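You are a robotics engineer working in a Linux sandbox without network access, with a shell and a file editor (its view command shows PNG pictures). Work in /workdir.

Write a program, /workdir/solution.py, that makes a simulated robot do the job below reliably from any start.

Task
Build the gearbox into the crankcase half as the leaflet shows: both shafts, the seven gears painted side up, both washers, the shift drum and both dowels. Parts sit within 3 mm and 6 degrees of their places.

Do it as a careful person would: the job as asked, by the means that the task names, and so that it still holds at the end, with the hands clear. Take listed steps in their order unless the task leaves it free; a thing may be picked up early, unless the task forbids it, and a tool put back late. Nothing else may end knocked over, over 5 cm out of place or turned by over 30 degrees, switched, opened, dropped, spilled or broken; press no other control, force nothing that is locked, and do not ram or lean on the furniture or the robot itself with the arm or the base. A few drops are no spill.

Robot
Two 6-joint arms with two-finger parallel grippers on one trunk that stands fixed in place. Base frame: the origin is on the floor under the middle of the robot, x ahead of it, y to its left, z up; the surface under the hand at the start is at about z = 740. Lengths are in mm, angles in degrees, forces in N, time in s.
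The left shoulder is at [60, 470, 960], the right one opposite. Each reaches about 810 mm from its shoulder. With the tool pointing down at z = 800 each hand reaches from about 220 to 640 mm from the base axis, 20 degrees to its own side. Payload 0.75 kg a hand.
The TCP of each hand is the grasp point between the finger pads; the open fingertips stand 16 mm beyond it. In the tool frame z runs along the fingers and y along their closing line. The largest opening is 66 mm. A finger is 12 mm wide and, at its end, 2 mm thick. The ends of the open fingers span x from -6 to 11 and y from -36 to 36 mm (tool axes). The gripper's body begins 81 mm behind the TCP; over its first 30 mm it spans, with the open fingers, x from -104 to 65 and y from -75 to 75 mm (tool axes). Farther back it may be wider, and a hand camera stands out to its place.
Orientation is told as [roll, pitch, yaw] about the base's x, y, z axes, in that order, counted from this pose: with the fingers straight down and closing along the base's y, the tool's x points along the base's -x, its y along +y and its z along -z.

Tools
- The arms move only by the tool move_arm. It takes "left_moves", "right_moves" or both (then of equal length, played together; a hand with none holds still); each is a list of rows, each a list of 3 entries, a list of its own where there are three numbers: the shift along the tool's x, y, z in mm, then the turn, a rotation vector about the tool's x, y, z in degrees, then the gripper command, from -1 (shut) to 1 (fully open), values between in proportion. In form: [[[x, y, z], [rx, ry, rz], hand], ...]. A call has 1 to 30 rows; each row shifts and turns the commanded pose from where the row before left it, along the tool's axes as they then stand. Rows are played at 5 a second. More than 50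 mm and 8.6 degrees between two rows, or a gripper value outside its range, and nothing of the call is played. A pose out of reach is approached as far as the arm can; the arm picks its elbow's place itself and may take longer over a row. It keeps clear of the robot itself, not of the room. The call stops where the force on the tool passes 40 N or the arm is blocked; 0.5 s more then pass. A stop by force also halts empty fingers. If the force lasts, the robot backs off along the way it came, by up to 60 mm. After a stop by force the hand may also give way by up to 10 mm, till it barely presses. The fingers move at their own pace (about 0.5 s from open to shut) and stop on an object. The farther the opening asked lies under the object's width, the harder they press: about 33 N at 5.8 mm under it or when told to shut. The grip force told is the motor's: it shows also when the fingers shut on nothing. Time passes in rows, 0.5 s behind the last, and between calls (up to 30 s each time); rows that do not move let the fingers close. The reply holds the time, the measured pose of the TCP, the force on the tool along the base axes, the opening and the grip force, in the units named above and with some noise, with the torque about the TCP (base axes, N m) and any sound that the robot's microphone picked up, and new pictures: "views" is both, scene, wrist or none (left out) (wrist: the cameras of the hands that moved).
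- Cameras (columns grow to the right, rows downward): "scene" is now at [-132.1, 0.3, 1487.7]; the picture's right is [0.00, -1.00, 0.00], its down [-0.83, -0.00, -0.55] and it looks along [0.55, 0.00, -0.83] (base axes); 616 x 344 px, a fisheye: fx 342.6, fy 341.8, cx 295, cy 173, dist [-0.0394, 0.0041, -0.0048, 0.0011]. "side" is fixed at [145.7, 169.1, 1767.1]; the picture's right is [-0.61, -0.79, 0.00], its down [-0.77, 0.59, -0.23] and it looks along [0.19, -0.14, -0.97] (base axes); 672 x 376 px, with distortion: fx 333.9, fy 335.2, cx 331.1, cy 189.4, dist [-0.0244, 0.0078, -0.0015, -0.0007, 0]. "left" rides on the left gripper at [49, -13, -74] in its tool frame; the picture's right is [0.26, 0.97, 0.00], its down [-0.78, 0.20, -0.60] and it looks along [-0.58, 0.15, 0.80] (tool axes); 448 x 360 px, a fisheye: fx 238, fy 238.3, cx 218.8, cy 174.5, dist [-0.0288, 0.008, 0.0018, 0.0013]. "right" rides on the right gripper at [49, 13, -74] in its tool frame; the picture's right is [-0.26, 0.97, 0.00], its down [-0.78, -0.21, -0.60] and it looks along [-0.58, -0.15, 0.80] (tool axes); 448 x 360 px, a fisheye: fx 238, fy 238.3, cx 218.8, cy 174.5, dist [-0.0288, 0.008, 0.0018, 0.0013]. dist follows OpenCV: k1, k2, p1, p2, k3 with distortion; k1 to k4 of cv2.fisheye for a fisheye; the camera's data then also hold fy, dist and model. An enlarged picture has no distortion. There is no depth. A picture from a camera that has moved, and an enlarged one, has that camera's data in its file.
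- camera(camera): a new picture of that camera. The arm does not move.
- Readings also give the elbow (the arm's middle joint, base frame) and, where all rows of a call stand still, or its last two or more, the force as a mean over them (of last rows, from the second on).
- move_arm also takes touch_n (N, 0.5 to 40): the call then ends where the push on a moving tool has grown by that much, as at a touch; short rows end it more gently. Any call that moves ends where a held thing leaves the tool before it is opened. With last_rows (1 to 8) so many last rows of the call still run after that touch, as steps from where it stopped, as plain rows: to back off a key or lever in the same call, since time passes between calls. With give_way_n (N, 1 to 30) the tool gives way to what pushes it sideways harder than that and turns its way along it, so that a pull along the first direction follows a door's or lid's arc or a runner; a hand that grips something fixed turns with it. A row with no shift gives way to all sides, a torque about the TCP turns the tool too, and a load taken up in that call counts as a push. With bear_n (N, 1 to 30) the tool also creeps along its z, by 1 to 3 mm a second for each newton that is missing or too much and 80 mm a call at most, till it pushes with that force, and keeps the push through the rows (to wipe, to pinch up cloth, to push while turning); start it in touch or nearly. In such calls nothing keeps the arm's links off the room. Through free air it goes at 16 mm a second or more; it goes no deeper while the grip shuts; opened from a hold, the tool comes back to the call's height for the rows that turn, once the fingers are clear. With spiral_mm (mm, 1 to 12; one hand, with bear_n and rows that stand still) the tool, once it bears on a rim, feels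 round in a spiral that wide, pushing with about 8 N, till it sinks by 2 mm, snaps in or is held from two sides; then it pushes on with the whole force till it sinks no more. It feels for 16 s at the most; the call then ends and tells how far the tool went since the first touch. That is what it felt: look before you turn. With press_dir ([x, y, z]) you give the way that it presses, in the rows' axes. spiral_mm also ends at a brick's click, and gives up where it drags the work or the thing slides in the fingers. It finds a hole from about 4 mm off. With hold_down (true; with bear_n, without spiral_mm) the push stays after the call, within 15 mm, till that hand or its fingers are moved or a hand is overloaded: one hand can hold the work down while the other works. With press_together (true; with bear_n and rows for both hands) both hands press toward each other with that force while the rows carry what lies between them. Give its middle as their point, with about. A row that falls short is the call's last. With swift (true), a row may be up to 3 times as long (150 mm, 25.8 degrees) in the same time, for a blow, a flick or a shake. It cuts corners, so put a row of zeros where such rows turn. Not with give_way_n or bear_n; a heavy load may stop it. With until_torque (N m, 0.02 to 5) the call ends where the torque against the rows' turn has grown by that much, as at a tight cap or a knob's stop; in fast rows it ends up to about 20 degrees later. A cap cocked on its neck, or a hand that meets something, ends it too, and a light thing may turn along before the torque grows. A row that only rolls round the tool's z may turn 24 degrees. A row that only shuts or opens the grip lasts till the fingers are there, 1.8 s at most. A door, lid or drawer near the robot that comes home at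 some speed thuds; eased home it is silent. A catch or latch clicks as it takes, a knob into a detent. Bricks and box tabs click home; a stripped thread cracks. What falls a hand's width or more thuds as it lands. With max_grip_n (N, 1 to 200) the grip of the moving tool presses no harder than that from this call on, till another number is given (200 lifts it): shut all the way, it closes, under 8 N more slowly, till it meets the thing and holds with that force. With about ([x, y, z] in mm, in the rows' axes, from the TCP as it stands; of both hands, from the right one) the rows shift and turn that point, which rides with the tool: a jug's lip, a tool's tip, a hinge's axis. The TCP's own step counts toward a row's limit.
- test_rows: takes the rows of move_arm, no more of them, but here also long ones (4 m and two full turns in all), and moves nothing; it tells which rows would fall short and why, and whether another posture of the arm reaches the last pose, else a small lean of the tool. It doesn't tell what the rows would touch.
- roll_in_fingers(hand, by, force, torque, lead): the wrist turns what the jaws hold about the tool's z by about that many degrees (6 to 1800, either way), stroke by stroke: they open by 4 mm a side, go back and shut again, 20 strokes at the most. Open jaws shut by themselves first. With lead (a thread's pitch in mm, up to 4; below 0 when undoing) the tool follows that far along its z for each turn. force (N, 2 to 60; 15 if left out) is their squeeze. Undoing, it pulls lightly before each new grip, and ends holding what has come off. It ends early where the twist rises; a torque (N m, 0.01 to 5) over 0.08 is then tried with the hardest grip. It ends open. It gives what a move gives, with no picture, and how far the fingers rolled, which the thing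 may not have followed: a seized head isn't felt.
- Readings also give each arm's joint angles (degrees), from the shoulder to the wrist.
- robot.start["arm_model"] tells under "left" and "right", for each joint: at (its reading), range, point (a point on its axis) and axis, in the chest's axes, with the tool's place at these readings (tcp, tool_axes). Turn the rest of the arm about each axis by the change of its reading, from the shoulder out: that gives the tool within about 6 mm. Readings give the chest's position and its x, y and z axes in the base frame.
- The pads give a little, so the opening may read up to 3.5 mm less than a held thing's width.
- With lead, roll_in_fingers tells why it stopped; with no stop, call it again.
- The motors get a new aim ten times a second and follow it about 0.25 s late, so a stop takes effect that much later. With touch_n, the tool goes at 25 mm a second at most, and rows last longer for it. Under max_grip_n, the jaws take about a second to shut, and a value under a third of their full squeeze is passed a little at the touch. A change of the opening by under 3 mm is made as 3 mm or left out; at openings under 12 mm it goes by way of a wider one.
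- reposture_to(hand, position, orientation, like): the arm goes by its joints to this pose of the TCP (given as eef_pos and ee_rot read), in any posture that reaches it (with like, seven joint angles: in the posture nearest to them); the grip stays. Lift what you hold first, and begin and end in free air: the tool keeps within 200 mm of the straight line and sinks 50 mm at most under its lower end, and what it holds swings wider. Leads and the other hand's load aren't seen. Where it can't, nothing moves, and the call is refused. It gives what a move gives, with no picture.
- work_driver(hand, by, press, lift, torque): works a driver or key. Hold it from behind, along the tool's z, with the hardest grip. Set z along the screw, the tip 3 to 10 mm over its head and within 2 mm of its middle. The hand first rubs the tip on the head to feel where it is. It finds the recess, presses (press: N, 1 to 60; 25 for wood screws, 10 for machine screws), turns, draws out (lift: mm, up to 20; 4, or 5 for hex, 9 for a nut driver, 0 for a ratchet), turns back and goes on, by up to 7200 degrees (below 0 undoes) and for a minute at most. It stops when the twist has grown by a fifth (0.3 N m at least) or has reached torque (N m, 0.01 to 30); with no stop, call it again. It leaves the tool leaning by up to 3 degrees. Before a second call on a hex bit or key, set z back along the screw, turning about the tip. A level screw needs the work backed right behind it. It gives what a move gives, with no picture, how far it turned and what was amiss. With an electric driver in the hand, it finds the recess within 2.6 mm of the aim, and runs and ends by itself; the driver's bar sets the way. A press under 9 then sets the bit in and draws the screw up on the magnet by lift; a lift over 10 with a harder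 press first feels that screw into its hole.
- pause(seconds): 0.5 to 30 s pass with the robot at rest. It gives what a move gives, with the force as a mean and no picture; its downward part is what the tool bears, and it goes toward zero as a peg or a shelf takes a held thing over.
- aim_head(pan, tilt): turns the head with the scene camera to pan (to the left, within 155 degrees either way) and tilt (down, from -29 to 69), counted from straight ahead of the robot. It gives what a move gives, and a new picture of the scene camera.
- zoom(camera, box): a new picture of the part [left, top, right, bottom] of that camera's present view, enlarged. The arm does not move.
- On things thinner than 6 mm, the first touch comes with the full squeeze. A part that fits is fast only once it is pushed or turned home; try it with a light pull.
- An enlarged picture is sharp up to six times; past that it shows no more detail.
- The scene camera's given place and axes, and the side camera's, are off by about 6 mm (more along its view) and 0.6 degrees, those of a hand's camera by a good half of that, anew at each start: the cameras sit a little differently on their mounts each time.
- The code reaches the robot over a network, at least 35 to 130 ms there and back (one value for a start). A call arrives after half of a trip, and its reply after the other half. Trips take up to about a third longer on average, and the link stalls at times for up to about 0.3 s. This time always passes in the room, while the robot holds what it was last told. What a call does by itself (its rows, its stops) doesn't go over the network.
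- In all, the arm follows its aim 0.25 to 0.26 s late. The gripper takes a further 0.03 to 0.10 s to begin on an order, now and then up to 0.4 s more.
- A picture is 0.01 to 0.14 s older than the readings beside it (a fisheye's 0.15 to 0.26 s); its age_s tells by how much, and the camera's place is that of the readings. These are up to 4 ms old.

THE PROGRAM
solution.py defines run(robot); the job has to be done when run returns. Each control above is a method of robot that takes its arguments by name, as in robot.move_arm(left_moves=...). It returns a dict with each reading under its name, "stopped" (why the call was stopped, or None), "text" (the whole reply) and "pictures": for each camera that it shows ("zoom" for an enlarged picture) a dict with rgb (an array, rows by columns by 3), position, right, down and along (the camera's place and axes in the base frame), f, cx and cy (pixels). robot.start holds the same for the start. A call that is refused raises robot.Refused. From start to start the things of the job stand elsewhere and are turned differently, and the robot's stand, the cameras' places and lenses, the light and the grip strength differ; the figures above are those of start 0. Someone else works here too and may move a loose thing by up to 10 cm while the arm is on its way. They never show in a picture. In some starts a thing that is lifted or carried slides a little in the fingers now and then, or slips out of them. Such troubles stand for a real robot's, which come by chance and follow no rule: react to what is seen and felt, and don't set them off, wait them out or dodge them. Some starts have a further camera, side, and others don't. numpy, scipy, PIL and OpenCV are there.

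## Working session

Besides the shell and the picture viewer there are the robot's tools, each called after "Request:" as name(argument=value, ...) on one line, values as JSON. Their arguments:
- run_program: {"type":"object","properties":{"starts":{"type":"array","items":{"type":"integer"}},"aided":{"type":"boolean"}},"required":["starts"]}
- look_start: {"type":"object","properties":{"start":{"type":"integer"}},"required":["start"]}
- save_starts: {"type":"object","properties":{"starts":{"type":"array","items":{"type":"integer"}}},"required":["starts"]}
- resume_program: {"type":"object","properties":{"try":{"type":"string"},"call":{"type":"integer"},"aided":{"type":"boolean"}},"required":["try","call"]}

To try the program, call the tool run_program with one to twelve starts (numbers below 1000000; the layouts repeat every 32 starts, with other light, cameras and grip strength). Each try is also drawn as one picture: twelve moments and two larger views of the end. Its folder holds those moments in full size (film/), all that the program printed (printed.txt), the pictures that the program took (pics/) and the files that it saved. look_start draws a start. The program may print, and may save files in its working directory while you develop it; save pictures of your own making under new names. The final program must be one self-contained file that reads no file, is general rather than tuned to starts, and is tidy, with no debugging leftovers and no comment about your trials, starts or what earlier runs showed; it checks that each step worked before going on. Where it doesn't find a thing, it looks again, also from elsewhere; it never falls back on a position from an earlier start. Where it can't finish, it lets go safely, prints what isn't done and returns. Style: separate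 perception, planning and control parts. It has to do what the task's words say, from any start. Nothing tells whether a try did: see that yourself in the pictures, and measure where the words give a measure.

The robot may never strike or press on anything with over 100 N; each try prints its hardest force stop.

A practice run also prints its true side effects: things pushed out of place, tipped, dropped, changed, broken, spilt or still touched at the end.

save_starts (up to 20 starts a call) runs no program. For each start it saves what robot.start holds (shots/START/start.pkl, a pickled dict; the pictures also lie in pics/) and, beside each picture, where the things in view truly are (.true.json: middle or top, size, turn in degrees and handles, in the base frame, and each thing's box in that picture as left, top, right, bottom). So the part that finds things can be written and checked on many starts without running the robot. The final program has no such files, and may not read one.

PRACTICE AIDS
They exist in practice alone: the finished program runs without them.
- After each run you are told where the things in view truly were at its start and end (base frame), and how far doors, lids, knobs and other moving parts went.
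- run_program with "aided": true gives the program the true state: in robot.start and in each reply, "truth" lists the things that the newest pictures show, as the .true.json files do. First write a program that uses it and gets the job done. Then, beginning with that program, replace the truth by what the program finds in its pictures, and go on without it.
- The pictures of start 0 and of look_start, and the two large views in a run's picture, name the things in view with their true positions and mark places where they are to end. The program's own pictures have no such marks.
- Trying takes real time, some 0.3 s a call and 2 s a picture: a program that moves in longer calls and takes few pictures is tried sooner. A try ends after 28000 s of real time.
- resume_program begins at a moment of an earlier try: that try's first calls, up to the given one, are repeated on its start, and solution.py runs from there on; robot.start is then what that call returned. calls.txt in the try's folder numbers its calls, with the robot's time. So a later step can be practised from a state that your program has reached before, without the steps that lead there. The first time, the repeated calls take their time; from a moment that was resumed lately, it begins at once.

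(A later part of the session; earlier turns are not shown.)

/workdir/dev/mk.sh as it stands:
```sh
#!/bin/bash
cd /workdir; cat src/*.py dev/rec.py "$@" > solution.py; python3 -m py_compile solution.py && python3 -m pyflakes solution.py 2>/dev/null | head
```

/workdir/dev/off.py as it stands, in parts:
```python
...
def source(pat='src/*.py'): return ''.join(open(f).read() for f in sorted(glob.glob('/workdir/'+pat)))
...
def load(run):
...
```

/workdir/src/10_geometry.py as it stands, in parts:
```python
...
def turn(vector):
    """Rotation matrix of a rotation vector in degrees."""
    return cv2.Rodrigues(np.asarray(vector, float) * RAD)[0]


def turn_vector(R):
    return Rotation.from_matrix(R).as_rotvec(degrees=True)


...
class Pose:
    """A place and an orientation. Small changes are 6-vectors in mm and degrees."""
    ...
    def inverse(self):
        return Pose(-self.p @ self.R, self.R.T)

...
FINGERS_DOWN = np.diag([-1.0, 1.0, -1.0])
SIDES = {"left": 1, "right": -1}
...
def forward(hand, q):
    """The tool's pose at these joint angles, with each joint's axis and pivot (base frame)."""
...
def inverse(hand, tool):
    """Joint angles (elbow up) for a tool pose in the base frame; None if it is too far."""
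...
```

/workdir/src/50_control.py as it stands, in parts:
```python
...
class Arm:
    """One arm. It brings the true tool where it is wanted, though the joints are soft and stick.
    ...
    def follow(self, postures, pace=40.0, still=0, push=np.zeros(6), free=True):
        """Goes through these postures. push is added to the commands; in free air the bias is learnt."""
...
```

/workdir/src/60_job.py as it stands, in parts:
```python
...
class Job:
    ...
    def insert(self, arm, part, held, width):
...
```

View /workdir/view/fits.png

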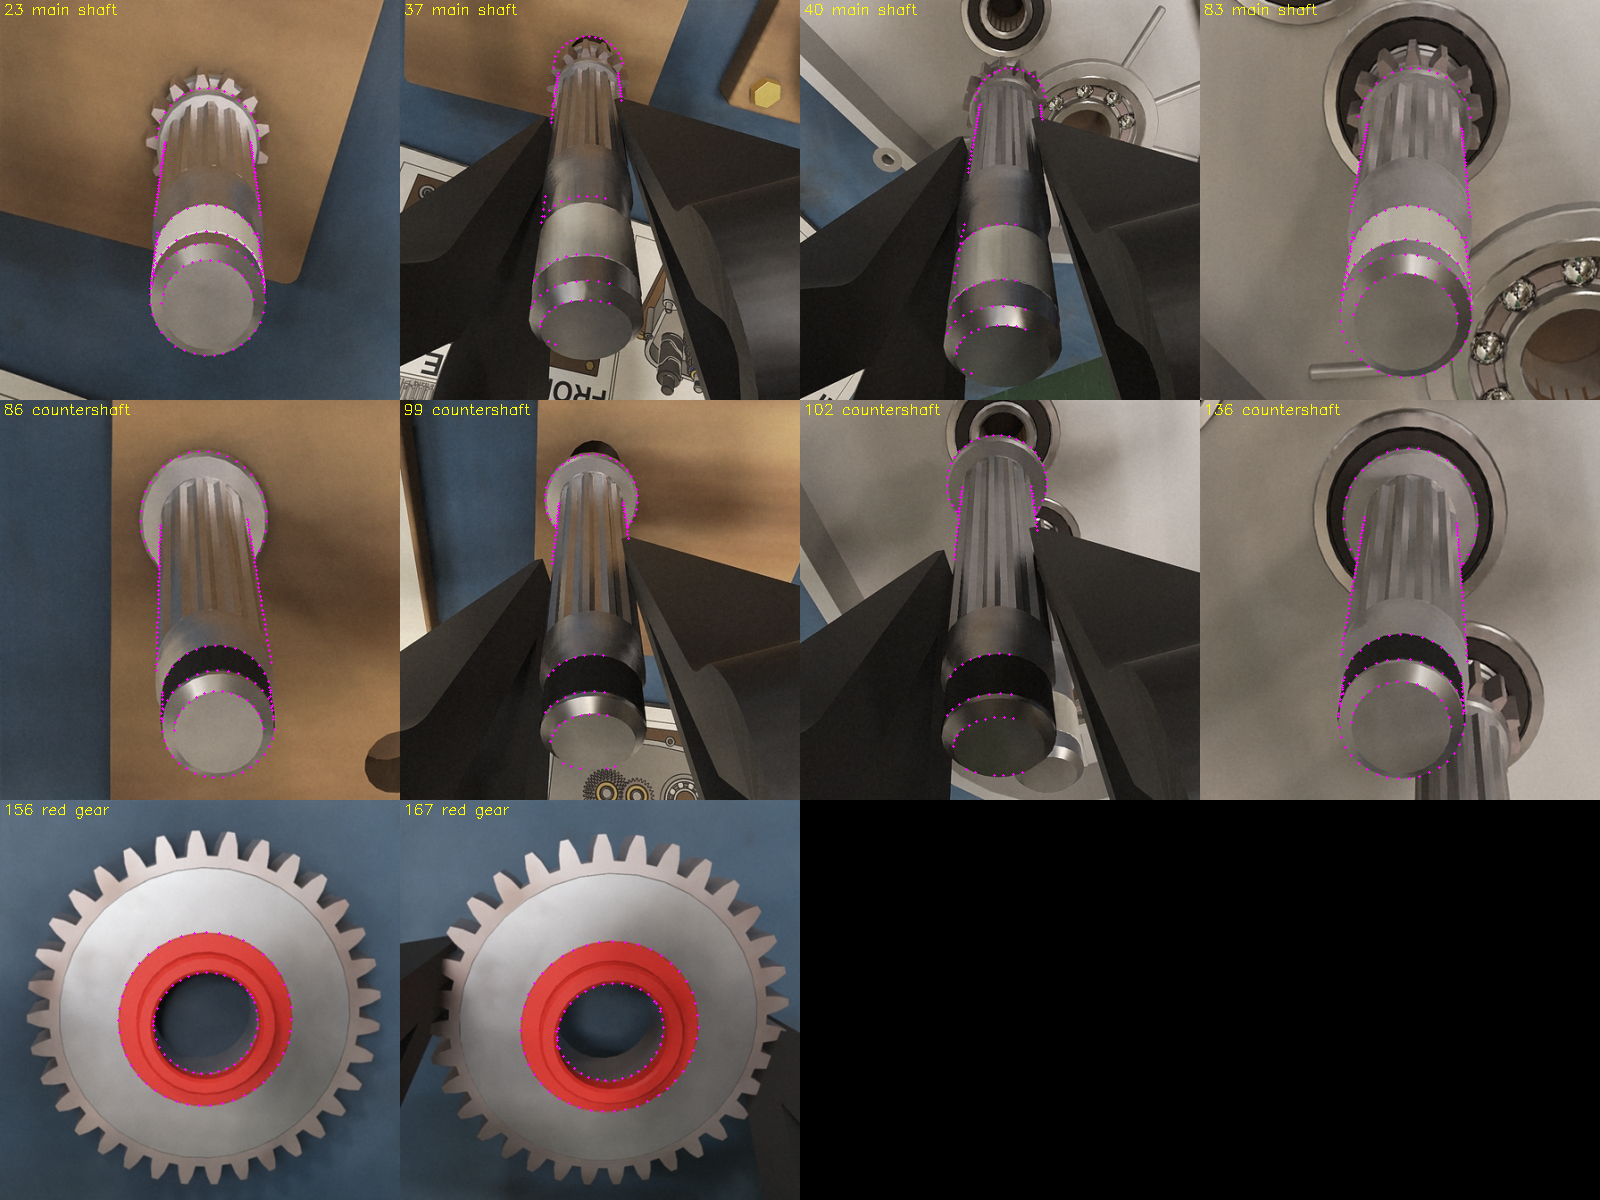

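```bash
cd /workdir; cat > dev/j1.py <<'EOF'
import sys; sys.path.insert(0,'/workdir/dev')
from off import *
exec(source('src/[01]*.py'))
log,notes=load(sys.argv[1]); lo,hi=int(sys.argv[2]),int(sys.argv[3])
def rd(r,h):
    R=Rotation.from_euler("xyz", r[h+"_ee_rot"], degrees=True).as_matrix()
    return Pose(r[h+"_eef_pos"],R@FINGERS_DOWN)
cmd={h:rd(log[0][2],h) for h in SIDES}
prev={h:None for h in SIDES}
for i,(n,k,r) in enumerate(log):
    if n!='move_arm': continue
    for h in SIDES:
        if h+'_moves' in k:
            for s,t,g in k[h+'_moves']: cmd[h]=cmd[h]@Pose(s,turn(t))
            T=rd(r,h); q=inverse(h,T); qc=inverse(h,cmd[h])
            _,ax,pv=forward(h,q)
            F=np.array(r[h+'_wrist_force']); M=np.array(r[h+'_torque'])
            tau=np.cross(ax,(T.p-pv)/1000)@F+ax@M
            if lo<=i<=hi: print(i,h[0],len(k[h+'_moves']),'t %.1f'%r['time_s'],'dq',q-prev[h][0],'dc',qc-prev[h][1],'lead',qc-q,'tau',-tau)
            prev[h]=(q,qc)
print(log[45][2]['text']); print(log[45][2].keys())
EOF
python3 dev/j1.py 008 21 60
```

```text
21 r 12 t 62.2 dq [-43.3  -13.21  31.7   27.7  -22.61 -36.36] dc [-43.39 -15.61  32.91  27.13 -23.3  -36.95] lead [-0.06 -2.16  1.14 -0.31 -0.54 -0.11] tau [-0.02  0.36  3.46 -0.05  2.7  -0.04]
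24 r 2 t 63.7 dq [ 0.05  0.59  3.48 -0.15 -3.97 -0.15] dc [-0.04  3.05  3.14 -0.34 -3.65 -0.2 ] lead [-0.15  0.3   0.8  -0.51 -0.22 -0.16] tau [-0.65  1.4   1.29 -0.36  0.29 -0.02]
25 r 1 t 64.5 dq [-0.08  0.18  0.66 -0.1  -0.74 -0.2 ] dc [-0.06  0.27  0.31 -0.15 -0.59 -0.1 ] lead [-0.12  0.39  0.44 -0.56 -0.07 -0.06] tau [-0.47  2.03  1.7  -0.32  0.36 -0.03]
26 r 1 t 65.3 dq [-0.04  0.29 -0.12 -0.01  0.13 -0.03] dc [-0.    0.14 -0.42 -0.05  0.24 -0.02] lead [-0.08  0.25  0.14 -0.6   0.04 -0.05] tau [-0.14 -0.56 -2.22 -0.07 -1.48 -0.06]
27 r 1 t 66.0 dq [ 0.    0.03 -0.21 -0.11  0.28  0.04] dc [ 0.24  0.05 -0.41 -0.11  0.26  0.33] lead [ 0.16  0.27 -0.06 -0.6   0.03  0.24] tau [ 0.5  -1.43 -3.72  0.21 -2.29 -0.02]
28 r 1 t 66.8 dq [ 0.13  0.04 -0.3  -0.31  0.24  0.23] dc [ 0.09  0.05 -0.3  -0.08  0.11  0.05] lead [ 0.11  0.28 -0.06 -0.36 -0.1   0.05] tau [ 0.6  -1.29 -3.91  0.26 -2.52  0.  ]
29 r 6 t 68.6 dq [ 0.1   4.02  2.91 -0.06 -7.52 -0.44] dc [ 0.06  3.84  4.28  0.05 -8.46 -0.46] lead [ 0.08  0.1   1.31 -0.25 -1.04  0.03] tau [ 0.56  2.06  1.7   0.18  0.36 -0.02]
30 r 1 t 69.3 dq [-0.04 -0.    1.67  0.14 -1.66 -0.07] dc [ 0.01  0.19  1.13  0.14 -1.12  0.32] lead [ 0.13  0.29  0.77 -0.26 -0.49  0.42] tau [-0.09  2.32  2.12  0.01  0.57  0.03]
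31 r 1 t 70.1 dq [ 0.04  0.08  0.23  0.01 -0.42  0.21] dc [-0.    0.23  0.1   0.03 -0.32  0.03] lead [ 0.08  0.43  0.64 -0.25 -0.39  0.23] tau [-0.04  1.55  1.08  0.06  0.05  0.07]
32 r 1 t 70.9 dq [ 0.01  0.24  0.11  0.01 -0.36  0.09] dc [-0.21  0.22  0.07  0.   -0.27  0.02] lead [-0.14  0.42  0.6  -0.25 -0.31  0.16] tau [-0.16  1.62  1.03 -0.01 -0.01  0.01]
33 r 1 t 71.6 dq [-0.02  0.13 -0.05 -0.    0.02 -0.02] dc [-0.04  0.07  0.01 -0.   -0.06 -0.31] lead [-0.16  0.36  0.67 -0.25 -0.39 -0.13] tau [-0.12  2.4   1.46  0.    0.    0.04]
34 r 3 t 73.0 dq [-0.06 -0.02  0.09  0.12 -0.16 -0.12] dc [0. 0. 0. 0. 0. 0.] lead [-0.1   0.38  0.58 -0.37 -0.24 -0.02] tau [-0.22  4.46  3.22 -0.07  0.49 -0.  ]
35 r 6 t 74.8 dq [-0.06 -2.05 -1.34  0.07  4.6  -0.05] dc [ 0.01 -4.91 -1.85  0.11  4.62  0.13] lead [-0.02 -2.48  0.07 -0.32 -0.22  0.17] tau [ 0.06 -4.17 -2.31  0.21  0.14  0.04]
38 r 14 t 78.8 dq [ 21.57  14.12 -36.49  -1.28  19.4  -17.85] dc [ 21.67  14.99 -35.51  -0.93  18.93 -18.03] lead [ 0.07 -1.6   1.05  0.03 -0.69 -0.01] tau [ 0.3   0.88  2.81  0.08  2.79 -0.01]
41 r 2 t 80.2 dq [ 0.13  3.01  0.67 -0.77  0.3  -0.15] dc [ 0.19  3.91  1.22 -0.81 -0.17 -0.32] lead [ 0.13 -0.71  1.6  -0.01 -1.17 -0.18] tau [ 0.34 -3.29 -4.66  0.06 -3.48 -0.03]
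42 r 1 t 80.9 dq [ 0.04  0.16 -0.72  0.03  0.47 -0.25] dc [ 0.07  0.21 -1.53 -0.03  0.97 -0.02] lead [ 0.17 -0.66  0.78 -0.07 -0.66  0.05] tau [-0.04 -3.94 -5.02  0.08 -3.56 -0.02]
43 r 1 t 81.7 dq [ 0.11  0.08 -0.73 -0.17  0.27  0.11] dc [ 0.03  0.03 -0.74 -0.02  0.42  0.31] lead [ 0.08 -0.7   0.78  0.08 -0.51  0.25] tau [ 0.1  -0.02  0.29 -0.07  0.3  -0.01]
44 r 1 t 82.7 dq [-0.03  0.05  0.    0.01 -0.36 -0.03] dc [ 0.01  0.27  0.55 -0.03 -0.7   0.03] lead [ 0.12 -0.48  1.32  0.04 -0.84  0.31] tau [ 0.22 -0.05 -0.73  0.01 -0.9   0.02]
45 r 1 t 83.4 dq [ 0.08  0.19  1.15 -0.08 -0.84  0.07] dc [ 0.01 -0.04  0.69  0.01 -0.4   0.05] lead [ 0.05 -0.71  0.86  0.13 -0.4   0.29] tau [ 0.16  0.79  1.6  -0.02  1.36 -0.01]
46 r 1 t 84.2 dq [-0.02 -0.13 -0.88  0.01  1.    0.3 ] dc [-0.21  0.04 -0.82  0.14  0.74 -0.  ] lead [-0.15 -0.54  0.92  0.26 -0.66 -0.01] tau [ 0.06 -3.86 -5.19  0.01 -3.83  0.05]
47 r 1 t 85.2 dq [-0.04  0.11 -0.11  0.08 -0.5  -0.05] dc [-0.02  0.19 -0.06  0.01 -0.31 -0.26] lead [-0.12 -0.47  0.98  0.19 -0.47 -0.22] tau [-0.29 -3.02 -4.3  -0.04 -3.31 -0.01]
48 r 1 t 85.9 dq [-0.05  0.32 -0.37  0.04  0.49 -0.04] dc [-0.02 -0.02  0.42  0.01  0.25  0.33] lead [-0.1  -0.81  1.77  0.16 -0.71  0.14] tau [-0.11  0.76  1.19 -0.14  1.09  0.01]
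49 r 1 t 86.7 dq [-0.   -0.1   0.24 -0.   -0.15 -0.01] dc [ 0.    0.06 -0.11  0.01  0.17  0.01] lead [-0.09 -0.65  1.42  0.17 -0.4   0.16] tau [ 0.03  0.51  0.92 -0.07  0.91  0.01]
50 r 1 t 87.5 dq [ 0.01  0.09 -0.13 -0.04  0.14  0.02] dc [ 0.01 -0.02 -0.15  0.    0.06  0.01] lead [-0.09 -0.76  1.4   0.2  -0.47  0.15] tau [-0.07  0.53  0.81 -0.1   0.75 -0.02]
51 r 1 t 88.2 dq [ 0.02 -0.08  0.46 -0.03 -0.29  0.02] dc [ 0.01  0.12  0.41  0.   -0.48  0.02] lead [-0.09 -0.55  1.35  0.24 -0.66  0.16] tau [-0.11  0.63  0.88 -0.13  0.59 -0.01]
52 r 1 t 89.0 dq [-0.01  0.09 -0.08  0.04 -0.1  -0.01] dc [ 0.01  0.13  0.18  0.02 -0.37 -0.01] lead [-0.08 -0.51  1.61  0.23 -0.93  0.16] tau [ 0.1   1.36  1.36 -0.05  0.73  0.03]
53 r 1 t 89.8 dq [ 0.02  0.2  -0.1   0.   -0.1   0.01] dc [ 0.01  0.11  0.19  0.01 -0.26  0.01] lead [-0.09 -0.6   1.9   0.23 -1.09  0.16] tau [-0.54  0.78  0.42 -0.25 -0.07 -0.01]
54 r 1 t 90.6 dq [-0.   -0.19  0.42 -0.02 -0.45 -0.01] dc [-0.01  0.07  0.31  0.01 -0.3   0.01] lead [-0.09 -0.34  1.79  0.26 -0.94  0.18] tau [-0.05  8.2   6.44 -0.08  2.54 -0.04]
55 r 1 t 91.3 dq [ 0.   -0.07  0.11  0.   -0.05  0.1 ] dc [ 0.01 -0.05  0.49 -0.   -0.31  0.03] lead [-0.08 -0.32  2.17  0.26 -1.21  0.12] tau [ 0.39  0.16 -2.68  0.25 -3.29  0.05]
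56 r 1 t 92.1 dq [-0.03 -0.32  0.64  0.07 -0.51  0.06] dc [ 0.01 -0.01  0.41  0.   -0.27  0.05] lead [-0.05 -0.02  1.94  0.18 -0.97  0.11] tau [0.18 8.88 7.02 0.12 2.83 0.02]
57 r 1 t 92.9 dq [-0.02 -0.17  0.34  0.04 -0.26 -0.02] dc [-0.   -0.07  0.51  0.02 -0.32  0.04] lead [-0.03  0.09  2.11  0.17 -1.04  0.17] tau [-0.41  9.95  7.34 -0.04  2.51  0.03]
58 r 1 t 93.7 dq [-0.   -0.64  1.24  0.02 -0.92  0.08] dc [-0.   -0.04  0.45  0.01 -0.27  0.02] lead [-0.03  0.7   1.33  0.16 -0.39  0.11] tau [ 0.25 10.49  7.76  0.22  2.64  0.05]
59 r 1 t 94.4 dq [-0.   -0.    0.03 -0.07  0.17 -0.09] dc [ 0.24 -0.13  0.16 -0.14  0.26 -0.36] lead [ 0.2   0.57  1.46  0.09 -0.3  -0.16] tau [-0.27  4.76  2.94 -0.29  0.58 -0.06]
60 r 1 t 95.2 dq [-0.01 -0.03  0.07 -0.   -0.04 -0.11] dc [-0.03 -0.    0.01 -0.01  0.14 -0.04] lead [ 0.18  0.6   1.39  0.09 -0.12 -0.1 ] tau [ 0.39  7.53  5.48  0.11  1.94 -0.04]
time_s: 83.4
left_eef_pos: [262.5, 524.5, 1041.6]
left_ee_rot: [-1.3, -0.2, 14.9]
left_wrist_force: [0.5, 0.5, 0.4]
left_torque: [-0.01, -0.03, 0.03]
left_width: 66.0
left_grip_force: 0.1
left_joint angles: [-16.3, -28.5, 0.0, 120.5, 1.3, 87.8, -1.5]
left_elbow: [-27.0, 445.0, 1252.1]
right_eef_pos: [414.4, -15.8, 860.9]
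right_ee_rot: [1.5, 1.4, 72.8]
right_wrist_force: [5.1, 6.1, 0.4]
right_torque: [-0.14, 0.19, -0.01]
right_width: 16.1
right_grip_force: 33.0
right_joint angles: [51.7, 56.4, 0.0, 36.7, 0.9, 88.8, -21.2]
right_elbow: [235.1, -247.9, 1077.1]
right joints allow a turn about the tool's z of: [190.0, -150.0]
chest position: [-0.1, 0.1, 960.0]
chest axes: [[1.0, 0.0, 0.0], [0.0, 1.0, 0.0], [0.0, 0.0, 1.0]]
head pan, tilt: [0.0, 52.1]
dict_keys(['stopped', 'text', 'time_s', 'left_eef_pos', 'left_ee_rot', 'left_wrist_force', 'left_torque', 'left_width', 'left_grip_force', 'left_joint angles', 'left_elbow', 'right_eef_pos', 'right_ee_rot', 'right_wrist_force', 'right_torque', 'right_width', 'right_grip_force', 'right_joint angles', 'right_elbow', "right joints allow a turn about the tool's z of", 'chest position', 'chest axes', 'head pan, tilt', 'truth', 'pictures'])
```

```bash
cd /workdir; cat > dev/exp6.py <<'EOF'
def main(robot):
    arms = {h: Arm(robot, h) for h in SIDES}
    Q = {'left': np.array([30., 35, 65, 0, 80, 0]), 'right': np.array([20., 52, 38, 0, 88, 0])}
    for h in arms:
        print(forward(h, Q[h])[0].p)
        arms[h].follow([Q[h]], still=2)
    cmd = {h: arms[h].command.copy() for h in arms}
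    def go(seq, pauses=2):
        mv = {}
        for h in arms:
            rows = []
            for d in seq:
                a = forward(h, cmd[h])[0]; cmd[h] = cmd[h] + d; b = forward(h, cmd[h])[0]
                s = a.inverse() @ b; rows.append([s.p.tolist(), turn_vector(s.R).tolist(), 1])
            mv[h + '_moves'] = rows
        robot.move_arm(**mv)
        for _ in range(pauses): robot.pause(seconds=0.5)
    for j in (2, 4, 1, 0):
        for d in [0.6, 0.3, 0.15, 0.15, -0.15, -0.15, -0.3, -0.6, 0.6, -0.6] if j != 1 else [3, 0.3, 0.15, 0.15, 0.6, -0.5, -0.5, -0.5, -0.5, -0.5, -0.3, -0.15, -0.6, 1, 1, 0.5, 0.3]:
            e = np.zeros(6); e[j] = d; go([e])
    rng = np.random.default_rng(0)
    for k in range(25):
        go([rng.normal(0, 0.35, 6) * [0.5, 0.5, 1, 0.5, 1, 0.5]], 1)
EOF
dev/mk.sh dev/exp6.py
```

```text
(no output)
```

Request:
run_program(starts=[0], aided=true)

```text
start 0: the program ran to its end; ended at 189 s after 193 calls; force stops 0; side effects: gb leaflet is still touched; picture: runs/009_start0/film.png
truly, at the start (base frame, mm): main shaft middle [500.0, -205.0, 803.0], turned 90.0 degrees; countershaft middle [450.0, -255.0, 795.0], turned 90.0 degrees; red marked gear middle [456.0, 224.0, 748.0], turned 156.0 degrees; yellow marked gear middle [637.0, 203.0, 748.0], turned -73.0 degrees; green marked gear middle [419.0, 149.0, 748.0], turned -180.0 degrees; blue marked gear middle [269.0, -80.0, 748.0], turned -63.0 degrees; white marked gear middle [239.0, 162.0, 748.0], turned 0.0 degrees; orange marked gear middle [247.0, 27.0, 748.0], turned -61.0 degrees; purple marked gear middle [302.0, 195.0, 748.0], turned 158.0 degrees; thrust washer middle [282.0, -200.0, 748.0], turned 90.0 degrees; case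 dowel middle [282.0, -336.0, 750.0], turned 117.0 degrees; thrust washer middle [264.0, -293.0, 741.0], turned 56.0 degrees; case dowel middle [366.0, -306.0, 750.0], turned 103.0 degrees; shift drum middle [232.0, -195.0, 785.0], turned 158.0 degrees; yellow bullet plug middle [324.0, -386.0, 746.0], turned 0.0 degrees; red bullet plug middle [252.0, -386.0, 746.0], turned 0.0 degrees
truly, at the end (base frame, mm): main shaft middle [500.0, -205.0, 803.0], turned 90.0 degrees; countershaft middle [450.0, -255.0, 795.0], turned 90.0 degrees; red marked gear middle [456.0, 224.0, 748.0], turned 156.0 degrees; yellow marked gear middle [637.0, 203.0, 748.0], turned -73.0 degrees; green marked gear middle [419.0, 149.0, 748.0], turned -180.0 degrees; blue marked gear middle [269.0, -80.0, 748.0], turned -63.0 degrees; white marked gear middle [239.0, 162.0, 748.0], turned 0.0 degrees; orange marked gear middle [247.0, 27.0, 748.0], turned -61.0 degrees; purple marked gear middle [302.0, 195.0, 748.0], turned 158.0 degrees; thrust washer middle [282.0, -200.0, 748.0], turned 90.0 degrees; case dowel middle [282.0, -336.0, 750.0], turned 117.0 degrees; thrust washer middle [264.0, -293.0, 741.0], turned 56.0 degrees; case dowel middle [366.0, -306.0, 750.0], turned 103.0 degrees; shift drum middle [232.0, -195.0, 785.0], turned 158.0 degrees; gearbox leaflet middle [708.0, -94.0, 873.0], turned -93.0 degrees; green bullet plug middle [360.0, -436.0, 746.0], turned 0.0 degrees
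[507.13 211.85 919.79]
[ 605.05 -271.62  898.19]
calls 194 real 138 cpu 1
```

```bash
cd /workdir; cat > dev/j2.py <<'EOF'
import sys; sys.path.insert(0,'/workdir/dev')
from off import *
exec(source('src/[01]*.py'))
log,notes=load(sys.argv[1]); h=sys.argv[2]
def rd(r,h):
    R=Rotation.from_euler("xyz", r[h+"_ee_rot"], degrees=True).as_matrix()
    return Pose(r[h+"_eef_pos"],R@FINGERS_DOWN)
cmd=rd(log[0][2],h); pq=pc=inverse(h,cmd)
S=[1,2,4,0]
for i,(n,k,r) in enumerate(log):
    if n=='move_arm' and h+'_moves' in k:
        for s,t,g in k[h+'_moves']: cmd=cmd@Pose(s,turn(t))
        q=inverse(h,rd(r,h)); qc=inverse(h,cmd); p0=rd(r,h).p
        j=i; later=[]
        while j+1<len(log) and log[j+1][0]=='pause': j+=1; later.append(rd(log[j][2],h))
        qe=inverse(h,later[-1]) if later else q
        print(i,'dc',(qc-pc)[S],'dq',(qe-pq)[S],'lead',(qc-qe)[S],'late',(qe-q)[S],*[l.p-p0 for l in later[:1]])
        pq,pc=qe,qc
EOF
python3 dev/j2.py 009 left
```

```text
1 dc [ 17.56 -10.97  -6.5  -22.3 ] dq [ 16.71 -10.18  -6.65 -22.34] lead [ 0.85 -0.79  0.15  0.04] late [0. 0. 0. 0.]
3 dc [ 0.   0.6 -0.  -0. ] dq [ 0.6  -0.26  0.46 -0.04] lead [ 0.26  0.06 -0.31  0.08] late [ 0.03 -0.05  0.02  0.  ] [ 0.1 -0.1  0. ]
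6 dc [0.  0.3 0.  0. ] dq [ 0.05  0.26 -0.31  0.02] lead [ 0.2   0.11 -0.    0.06] late [0.08 0.02 0.   0.01] [-0.2  0.1 -0.5]
9 dc [-0.    0.15 -0.   -0.  ] dq [0.01 0.03 0.05 0.02] lead [ 0.19  0.22 -0.05  0.04] late [-0.01  0.06 -0.05  0.01] [-0.1  0.  -0.1]
12 dc [ 0.    0.15 -0.    0.  ] dq [ 0.07  0.09  0.04 -0.09] lead [ 0.12  0.28 -0.09  0.13] late [ 0.08 -0.07  0.08 -0.07] [-0.1  0.1 -0.3]
15 dc [ 0.   -0.15  0.    0.  ] dq [-0.02  0.09 -0.07 -0.  ] lead [ 0.13  0.04 -0.02  0.14] late [ 0.01  0.02 -0.03  0.  ] [ 0.   0.  -0.1]
18 dc [ 0.   -0.15 -0.    0.  ] dq [-0.   -0.15  0.15  0.03] lead [ 0.14  0.04 -0.17  0.11] late [-0.05  0.07 -0.12  0.03] [ 0.2 -0.1  0.1]
21 dc [ 0.  -0.3  0.  -0. ] dq [ 0.08 -0.45  0.37  0.02] lead [ 0.06  0.2  -0.55  0.09] late [-0.03 -0.15  0.07  0.04] [ 0.1 -0.4  0.8]
24 dc [-0.  -0.6 -0.   0. ] dq [ 0.06 -0.36 -0.1  -0.03] lead [-0.   -0.04 -0.45  0.12] late [ 0.   -0.09 -0.02 -0.04] [ 0.2 -0.1  0.2]
27 dc [ 0.   0.6  0.  -0. ] dq [ 0.02  0.25 -0.26  0.03] lead [-0.02  0.31 -0.19  0.09] late [0.04 0.02 0.04 0.02] [-0.1  0.  -0.3]
30 dc [-0.  -0.6 -0.   0. ] dq [ 0.02  0.03 -0.24  0.  ] lead [-0.03 -0.31  0.05  0.09] late [-0.03  0.04 -0.11 -0.  ] [ 0.1 -0.1  0. ]
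33 dc [ 0.   0.   0.6 -0. ] dq [0.02 0.01 0.08 0.01] lead [-0.05 -0.32  0.58  0.08] late [ 0.05 -0.05  0.1   0.01] [-0.1  0.  -0.1]
36 dc [ 0.  -0.   0.3  0. ] dq [-0.01 -0.06  0.68  0.  ] lead [-0.04 -0.26  0.2   0.08] late [ 0.02 -0.05  0.03 -0.01] [0.1 0.  0.1]
39 dc [ 0.   -0.    0.15  0.  ] dq [-0.01  0.02 -0.01 -0.01] lead [-0.03 -0.28  0.36  0.09] late [-0.01  0.03 -0.02 -0.01] [ 0.   0.1 -0.1]
42 dc [-0.    0.    0.15  0.  ] dq [-0.01 -0.03  0.15  0.  ] lead [-0.01 -0.25  0.36  0.09] late [ 0.02 -0.08  0.06  0.  ] [ 0.  -0.1  0.1]
45 dc [ 0.    0.   -0.15 -0.  ] dq [ 0.03 -0.07  0.04  0.  ] lead [-0.04 -0.18  0.17  0.08] late [ 0.03 -0.07  0.04  0.  ] [ 0.1 -0.1  0.1]
48 dc [-0.    0.   -0.15  0.  ] dq [ 0.09 -0.25  0.26  0.  ] lead [-0.13  0.07 -0.24  0.08] late [ 0.05 -0.17  0.12 -0.01] [ 0.1 -0.1  0.2]
51 dc [ 0.  -0.  -0.3  0. ] dq [-0.01  0.02 -0.4  -0.01] lead [-0.12  0.06 -0.14  0.09] late [ 0.    0.01 -0.02  0.  ] [ 0.   0.  -0.1]
54 dc [ 0.   0.  -0.6  0. ] dq [ 0.05 -0.11 -0.24 -0.02] lead [-0.17  0.17 -0.5   0.11] late [ 0.06 -0.11  0.05  0.01] [ 0.1 -0.1  0. ]
57 dc [ 0.   0.   0.6 -0. ] dq [-0.01  0.03  0.07  0.01] lead [-0.16  0.14  0.03  0.09] late [-0.01  0.06 -0.05  0.01] [ 0.   0.  -0.1]
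60 dc [ 0.   0.  -0.6  0. ] dq [ 0.04 -0.04 -0.3  -0.01] lead [-0.2   0.18 -0.27  0.11] late [ 0.02 -0.02 -0.   -0.01] [0.1 0.  0. ]
63 dc [ 3. -0.  0. -0.] dq [ 2.45 -0.   -0.05  0.07] lead [ 0.35  0.18 -0.23  0.04] late [ 0.12 -0.02 -0.01  0.05] [-0.4 -0.3 -1. ]
66 dc [ 0.3  0.  -0.   0. ] dq [ 0.24 -0.1   0.07 -0.01] lead [ 0.41  0.28 -0.29  0.05] late [ 0.04 -0.   -0.04  0.02] [ 0.  -0.1 -0.2]
69 dc [ 0.15 -0.    0.   -0.  ] dq [ 0.17  0.01 -0.08  0.02] lead [ 0.39  0.27 -0.21  0.02] late [ 0.05 -0.03 -0.02  0.  ] [ 0.1 -0.1 -0.1]
72 dc [ 0.15  0.   -0.    0.  ] dq [ 0.01  0.37 -0.48  0.01] lead [ 0.53 -0.09  0.27  0.02] late [-0.03  0.13 -0.1   0.  ] [-0.1  0.  -0.3]
75 dc [ 0.6 -0.   0.   0. ] dq [0.56 0.02 0.12 0.02] lead [ 0.57 -0.12  0.15 -0.  ] late [-0.05  0.16 -0.12  0.01] [-0.1  0.  -0.5]
78 dc [-0.5 -0.   0.  -0. ] dq [ 0.05 -0.    0.15 -0.  ] lead [ 0.02 -0.11  0.    0.  ] late [-0.    0.06 -0.06  0.01] [ 0.   0.  -0.2]
81 dc [-0.5  0.   0.   0. ] dq [ 0.01  0.02 -0.03  0.  ] lead [-0.5  -0.13  0.03  0.  ] late [-0.08  0.14 -0.16 -0.  ] [0. 0. 0.]
84 dc [-0.5 -0.   0.  -0. ] dq [ 0.02 -0.14  0.12 -0.  ] lead [-1.02  0.01 -0.09  0.  ] late [ 0.01 -0.12  0.11  0.01] [ 0.  -0.1  0.2]
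87 dc [-0.5  0.   0.   0. ] dq [-0.05 -0.13  0.18  0.02] lead [-1.47  0.14 -0.26 -0.02] late [ 0.02 -0.21  0.19  0.02] [0.1 0.  0.4]
90 dc [-0.5 -0.   0.  -0. ] dq [-0.12 -0.03  0.05  0.  ] lead [-1.85  0.17 -0.31 -0.02] late [-0.07 -0.06  0.03  0.01] [ 0.  -0.1  0.4]
93 dc [-0.3  0.  -0.   0. ] dq [-0.26 -0.01 -0.13 -0.02] lead [-1.9   0.18 -0.18 -0.01] late [-0.1   0.08 -0.08 -0.01] [0.1 0.1 0.2]
96 dc [-0.15 -0.    0.   -0.  ] dq [-0.07 -0.08  0.16 -0.01] lead [-1.97  0.26 -0.33  0.  ] late [-0.04 -0.11  0.05 -0.01] [0.1 0.  0.5]
99 dc [-0.6  0.  -0.   0. ] dq [-0.57  0.06 -0.09 -0.02] lead [-2.    0.2  -0.25  0.03] late [-0.08 -0.   -0.02 -0.01] [0.1 0.  0.4]
102 dc [ 1. -0.  0.  0.] dq [-0.02  0.19 -0.17 -0.01] lead [-0.99  0.01 -0.07  0.04] late [-0.04  0.19 -0.15  0.01] [-0.3  0.1 -0.6]
105 dc [ 1.  0. -0.  0.] dq [-0.05  0.06 -0.   -0.01] lead [ 0.07 -0.04 -0.07  0.05] late [-0.04  0.07 -0.13 -0.01] [0.1 0.  0. ]
108 dc [ 0.5 -0.   0.  -0. ] dq [ 0.11 -0.13  0.12  0.01] lead [ 0.46  0.09 -0.19  0.04] late [ 0.1  -0.11  0.11 -0.  ] [ 0.   0.  -0.2]
111 dc [ 0.3  0.  -0.   0. ] dq [ 0.08  0.07 -0.25 -0.  ] lead [0.68 0.02 0.05 0.05] late [ 0.05 -0.04  0.1  -0.01] [-0.1  0.1 -0.3]
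114 dc [ 0.  -0.   0.   0.6] dq [ 0.11  0.04 -0.05  0.55] lead [ 0.57 -0.02  0.11  0.09] late [-0.01  0.09 -0.08  0.06] [-0.1  0.  -0.2]
117 dc [0.  0.  0.  0.3] dq [0.04 0.02 0.03 0.15] lead [ 0.53 -0.05  0.08  0.24] late [ 0.09 -0.09  0.09  0.02] [ 0.  -0.1 -0.2]
120 dc [-0.    0.    0.    0.15] dq [ 0.03  0.06 -0.09  0.2 ] lead [ 0.5  -0.11  0.17  0.2 ] late [ 0.01  0.05 -0.07  0.01] [-0.1  0.  -0.2]
123 dc [ 0.   -0.    0.    0.15] dq [ 0.09 -0.17  0.19  0.08] lead [ 0.41  0.06 -0.02  0.27] late [ 0.11 -0.17  0.16  0.02] [ 0.  -0.1  0. ]
126 dc [-0.    0.   -0.   -0.15] dq [-0.01  0.08 -0.07  0.02] lead [ 0.42 -0.01  0.05  0.1 ] late [-0.    0.06 -0.06  0.01] [ 0.   0.  -0.1]
129 dc [ 0.   -0.    0.   -0.15] dq [ 0.05 -0.    0.06 -0.02] lead [ 0.37 -0.01 -0.01 -0.03] late [ 0.05 -0.    0.06 -0.02] [ 0.   0.  -0.1]
132 dc [ 0.   0.   0.  -0.3] dq [ 0.02  0.08 -0.1  -0.33] lead [ 0.35 -0.09  0.09  0.  ] late [-0.02  0.11 -0.09 -0.01] [-0.1  0.1 -0.2]
135 dc [ 0.   0.   0.  -0.6] dq [ 0.11 -0.2   0.3  -0.57] lead [ 0.25  0.11 -0.2  -0.03] late [ 0.04 -0.07  0.03 -0.01] [0.1 0.  0. ]
138 dc [ 0.  -0.   0.   0.6] dq [ 0.03  0.05 -0.08  0.44] lead [ 0.22  0.06 -0.13  0.13] late [ 0.06 -0.03  0.07  0.07] [-0.4 -0.4 -0.2]
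141 dc [-0.   0.  -0.  -0.6] dq [ 0.04  0.05 -0.09 -0.35] lead [ 0.18  0.01 -0.04 -0.12] late [ 0.    0.05 -0.06 -0.03] [ 0.1  0.2 -0.1]
144 dc [-0.02  0.22 -0.19  0.02] dq [-0.07  0.14 -0.17 -0.02] lead [ 0.22  0.1  -0.06 -0.08] late [-0.04  0.08 -0.03 -0.01] [-0.1  0.2  0. ]
146 dc [ 0.17 -0.25 -0.22  0.23] dq [ 0.03 -0.03  0.   -0.01] lead [ 0.36 -0.12 -0.27  0.15] late [ 0.03 -0.06  0.02  0.  ] [ 0.1 -0.1  0. ]
148 dc [-0.04 -0.44 -0.19 -0.41] dq [ 0.09 -0.51  0.02 -0.14] lead [ 0.24 -0.04 -0.49 -0.11] late [-0.01 -0.04 -0.05 -0.06] [0.6 0.3 0.3]
150 dc [ 0.18 -0.04 -0.23  0.07] dq [ 0.03 -0.17 -0.26 -0.05] lead [ 0.39  0.08 -0.46  0.01] late [-0.04  0.07 -0.13 -0.01] [0.2 0.  0. ]
152 dc [ 0.02 -0.26 -0.16  0.16] dq [ 0.01  0.01 -0.52  0.08] lead [ 0.4  -0.18 -0.11  0.09] late [ 0.04 -0.05  0.01  0.  ] [ 0.1 -0.1 -0.1]
154 dc [-0.04 -0.06  0.08 -0.18] dq [ 0.01  0.02 -0.03  0.  ] lead [ 0.35 -0.26 -0.   -0.09] late [ 0.01  0.01 -0.02  0.  ] [ 0.   0.  -0.1]
156 dc [-0.02  0.27 -0.44 -0.11] dq [ 0.09 -0.02 -0.37 -0.15] lead [ 0.24  0.03 -0.07 -0.06] late [-0.03  0.09 -0.06 -0.08] [ 0.2  0.7 -0.2]
158 dc [0.14 0.09 0.51 0.24] dq [ 0.09 -0.06  0.77  0.02] lead [ 0.28  0.19 -0.32  0.16] late [ 0.02 -0.04  0.02  0.02] [ 0.  -0.2  0. ]
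160 dc [ 0.23  0.13 -0.    0.32] dq [-0.01  0.15 -0.24  0.27] lead [ 0.52  0.16 -0.08  0.2 ] late [-0.02  0.1  -0.08  0.01] [-0.2  0.  -0.3]
162 dc [ 0.07  0.15 -0.41 -0.23] dq [ 0.08 -0.01 -0.07 -0.01] lead [ 0.51  0.32 -0.42 -0.01] late [ 0.08 -0.08  0.1   0.01] [-0.1  0.  -0.3]
164 dc [-0.2   0.61  0.12 -0.08] dq [-0.02  0.39 -0.18 -0.04] lead [ 0.32  0.54 -0.13 -0.05] late [-0.02  0.09 -0.07 -0.03] [ 0.   0.3 -0.3]
166 dc [0.23 0.22 0.02 0.28] dq [ 0.07  0.54 -0.11  0.2 ] lead [ 0.48  0.21 -0.01  0.03] late [ 0.01  0.07 -0.07  0.09] [-0.5 -0.7 -0.4]
168 dc [-0.11  0.64 -0.23  0.18] dq [ 0.01  0.39 -0.    0.11] lead [ 0.36  0.46 -0.23  0.09] late [-0.03  0.25 -0.12  0.09] [-0.7  0.3 -1. ]
170 dc [ 0.35  0.07 -0.13  0.01] dq [ 0.03  0.52 -0.55  0.  ] lead [0.68 0.01 0.18 0.1 ] late [ 0.03  0.03 -0.06  0.  ] [ 0.   0.  -0.4]
172 dc [ 0.11  0.2  -0.26 -0.22] dq [ 0.27  0.1  -0.07 -0.12] lead [ 0.52  0.11 -0.01 -0.01] late [ 0.09 -0.07  0.07 -0.08] [ 0.1  0.3 -0.5]
174 dc [ 0.28 -0.15  0.09 -0.05] dq [ 0.2  -0.04  0.04 -0.03] lead [ 0.59 -0.    0.04 -0.03] late [ 0.    0.04 -0.04 -0.01] [ 0.   0.1 -0.2]
176 dc [-0.1  -0.47  0.18  0.03] dq [ 0.12 -0.14  0.12  0.03] lead [ 0.37 -0.33  0.09 -0.04] late [-0.05  0.08 -0.13  0.  ] [ 0.1 -0.1  0. ]
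178 dc [-0.19  0.31 -0.25 -0.03] dq [ 0.06 -0.13  0.07 -0.01] lead [ 0.12  0.1  -0.23 -0.06] late [ 0.03 -0.08  0.05 -0.01] [0.2 0.  0.1]
180 dc [ 0.07 -0.2  -0.03 -0.39] dq [-0.02 -0.07  0.08 -0.39] lead [ 0.2  -0.03 -0.34 -0.06] late [ 0.04 -0.09  0.05 -0.03] [0.3 0.1 0.1]
182 dc [-0.13  0.5   0.3   0.12] dq [0.05 0.09 0.06 0.02] lead [ 0.02  0.37 -0.1   0.04] late [ 0.1  -0.08  0.17  0.01] [-0.4  0.1 -0.5]
184 dc [ 0.15  0.03 -0.05  0.14] dq [-0.03  0.14  0.1  -0.02] lead [ 0.2   0.26 -0.25  0.19] late [-0.01  0.04 -0.03  0.01] [-0.1  0.  -0.1]
186 dc [ 0.05 -0.2  -0.37 -0.25] dq [ 0.04  0.05 -0.58  0.04] lead [ 0.21  0.02 -0.04 -0.09] late [ 0.    0.04 -0.04 -0.01] [ 0.   0.1 -0.2]
188 dc [ 0.23 -0.    0.49  0.06] dq [ 0.13 -0.17  0.84 -0.  ] lead [ 0.31  0.19 -0.39 -0.03] late [ 0.04 -0.04  0.1   0.  ] [-0.2  0.1 -0.1]
190 dc [ 0.22  0.12  0.13 -0.41] dq [-0.01  0.13 -0.22 -0.32] lead [ 0.53  0.17 -0.04 -0.12] late [-0.01  0.09 -0.09 -0.03] [ 0.   0.3 -0.4]
192 dc [-0.06 -0.67 -0.28  0.06] dq [ 0.29 -0.7   0.11 -0.02] lead [ 0.18  0.21 -0.42 -0.05] late [ 0.09 -0.18 -0.02  0.01] [ 0.6 -0.5  0. ]
```

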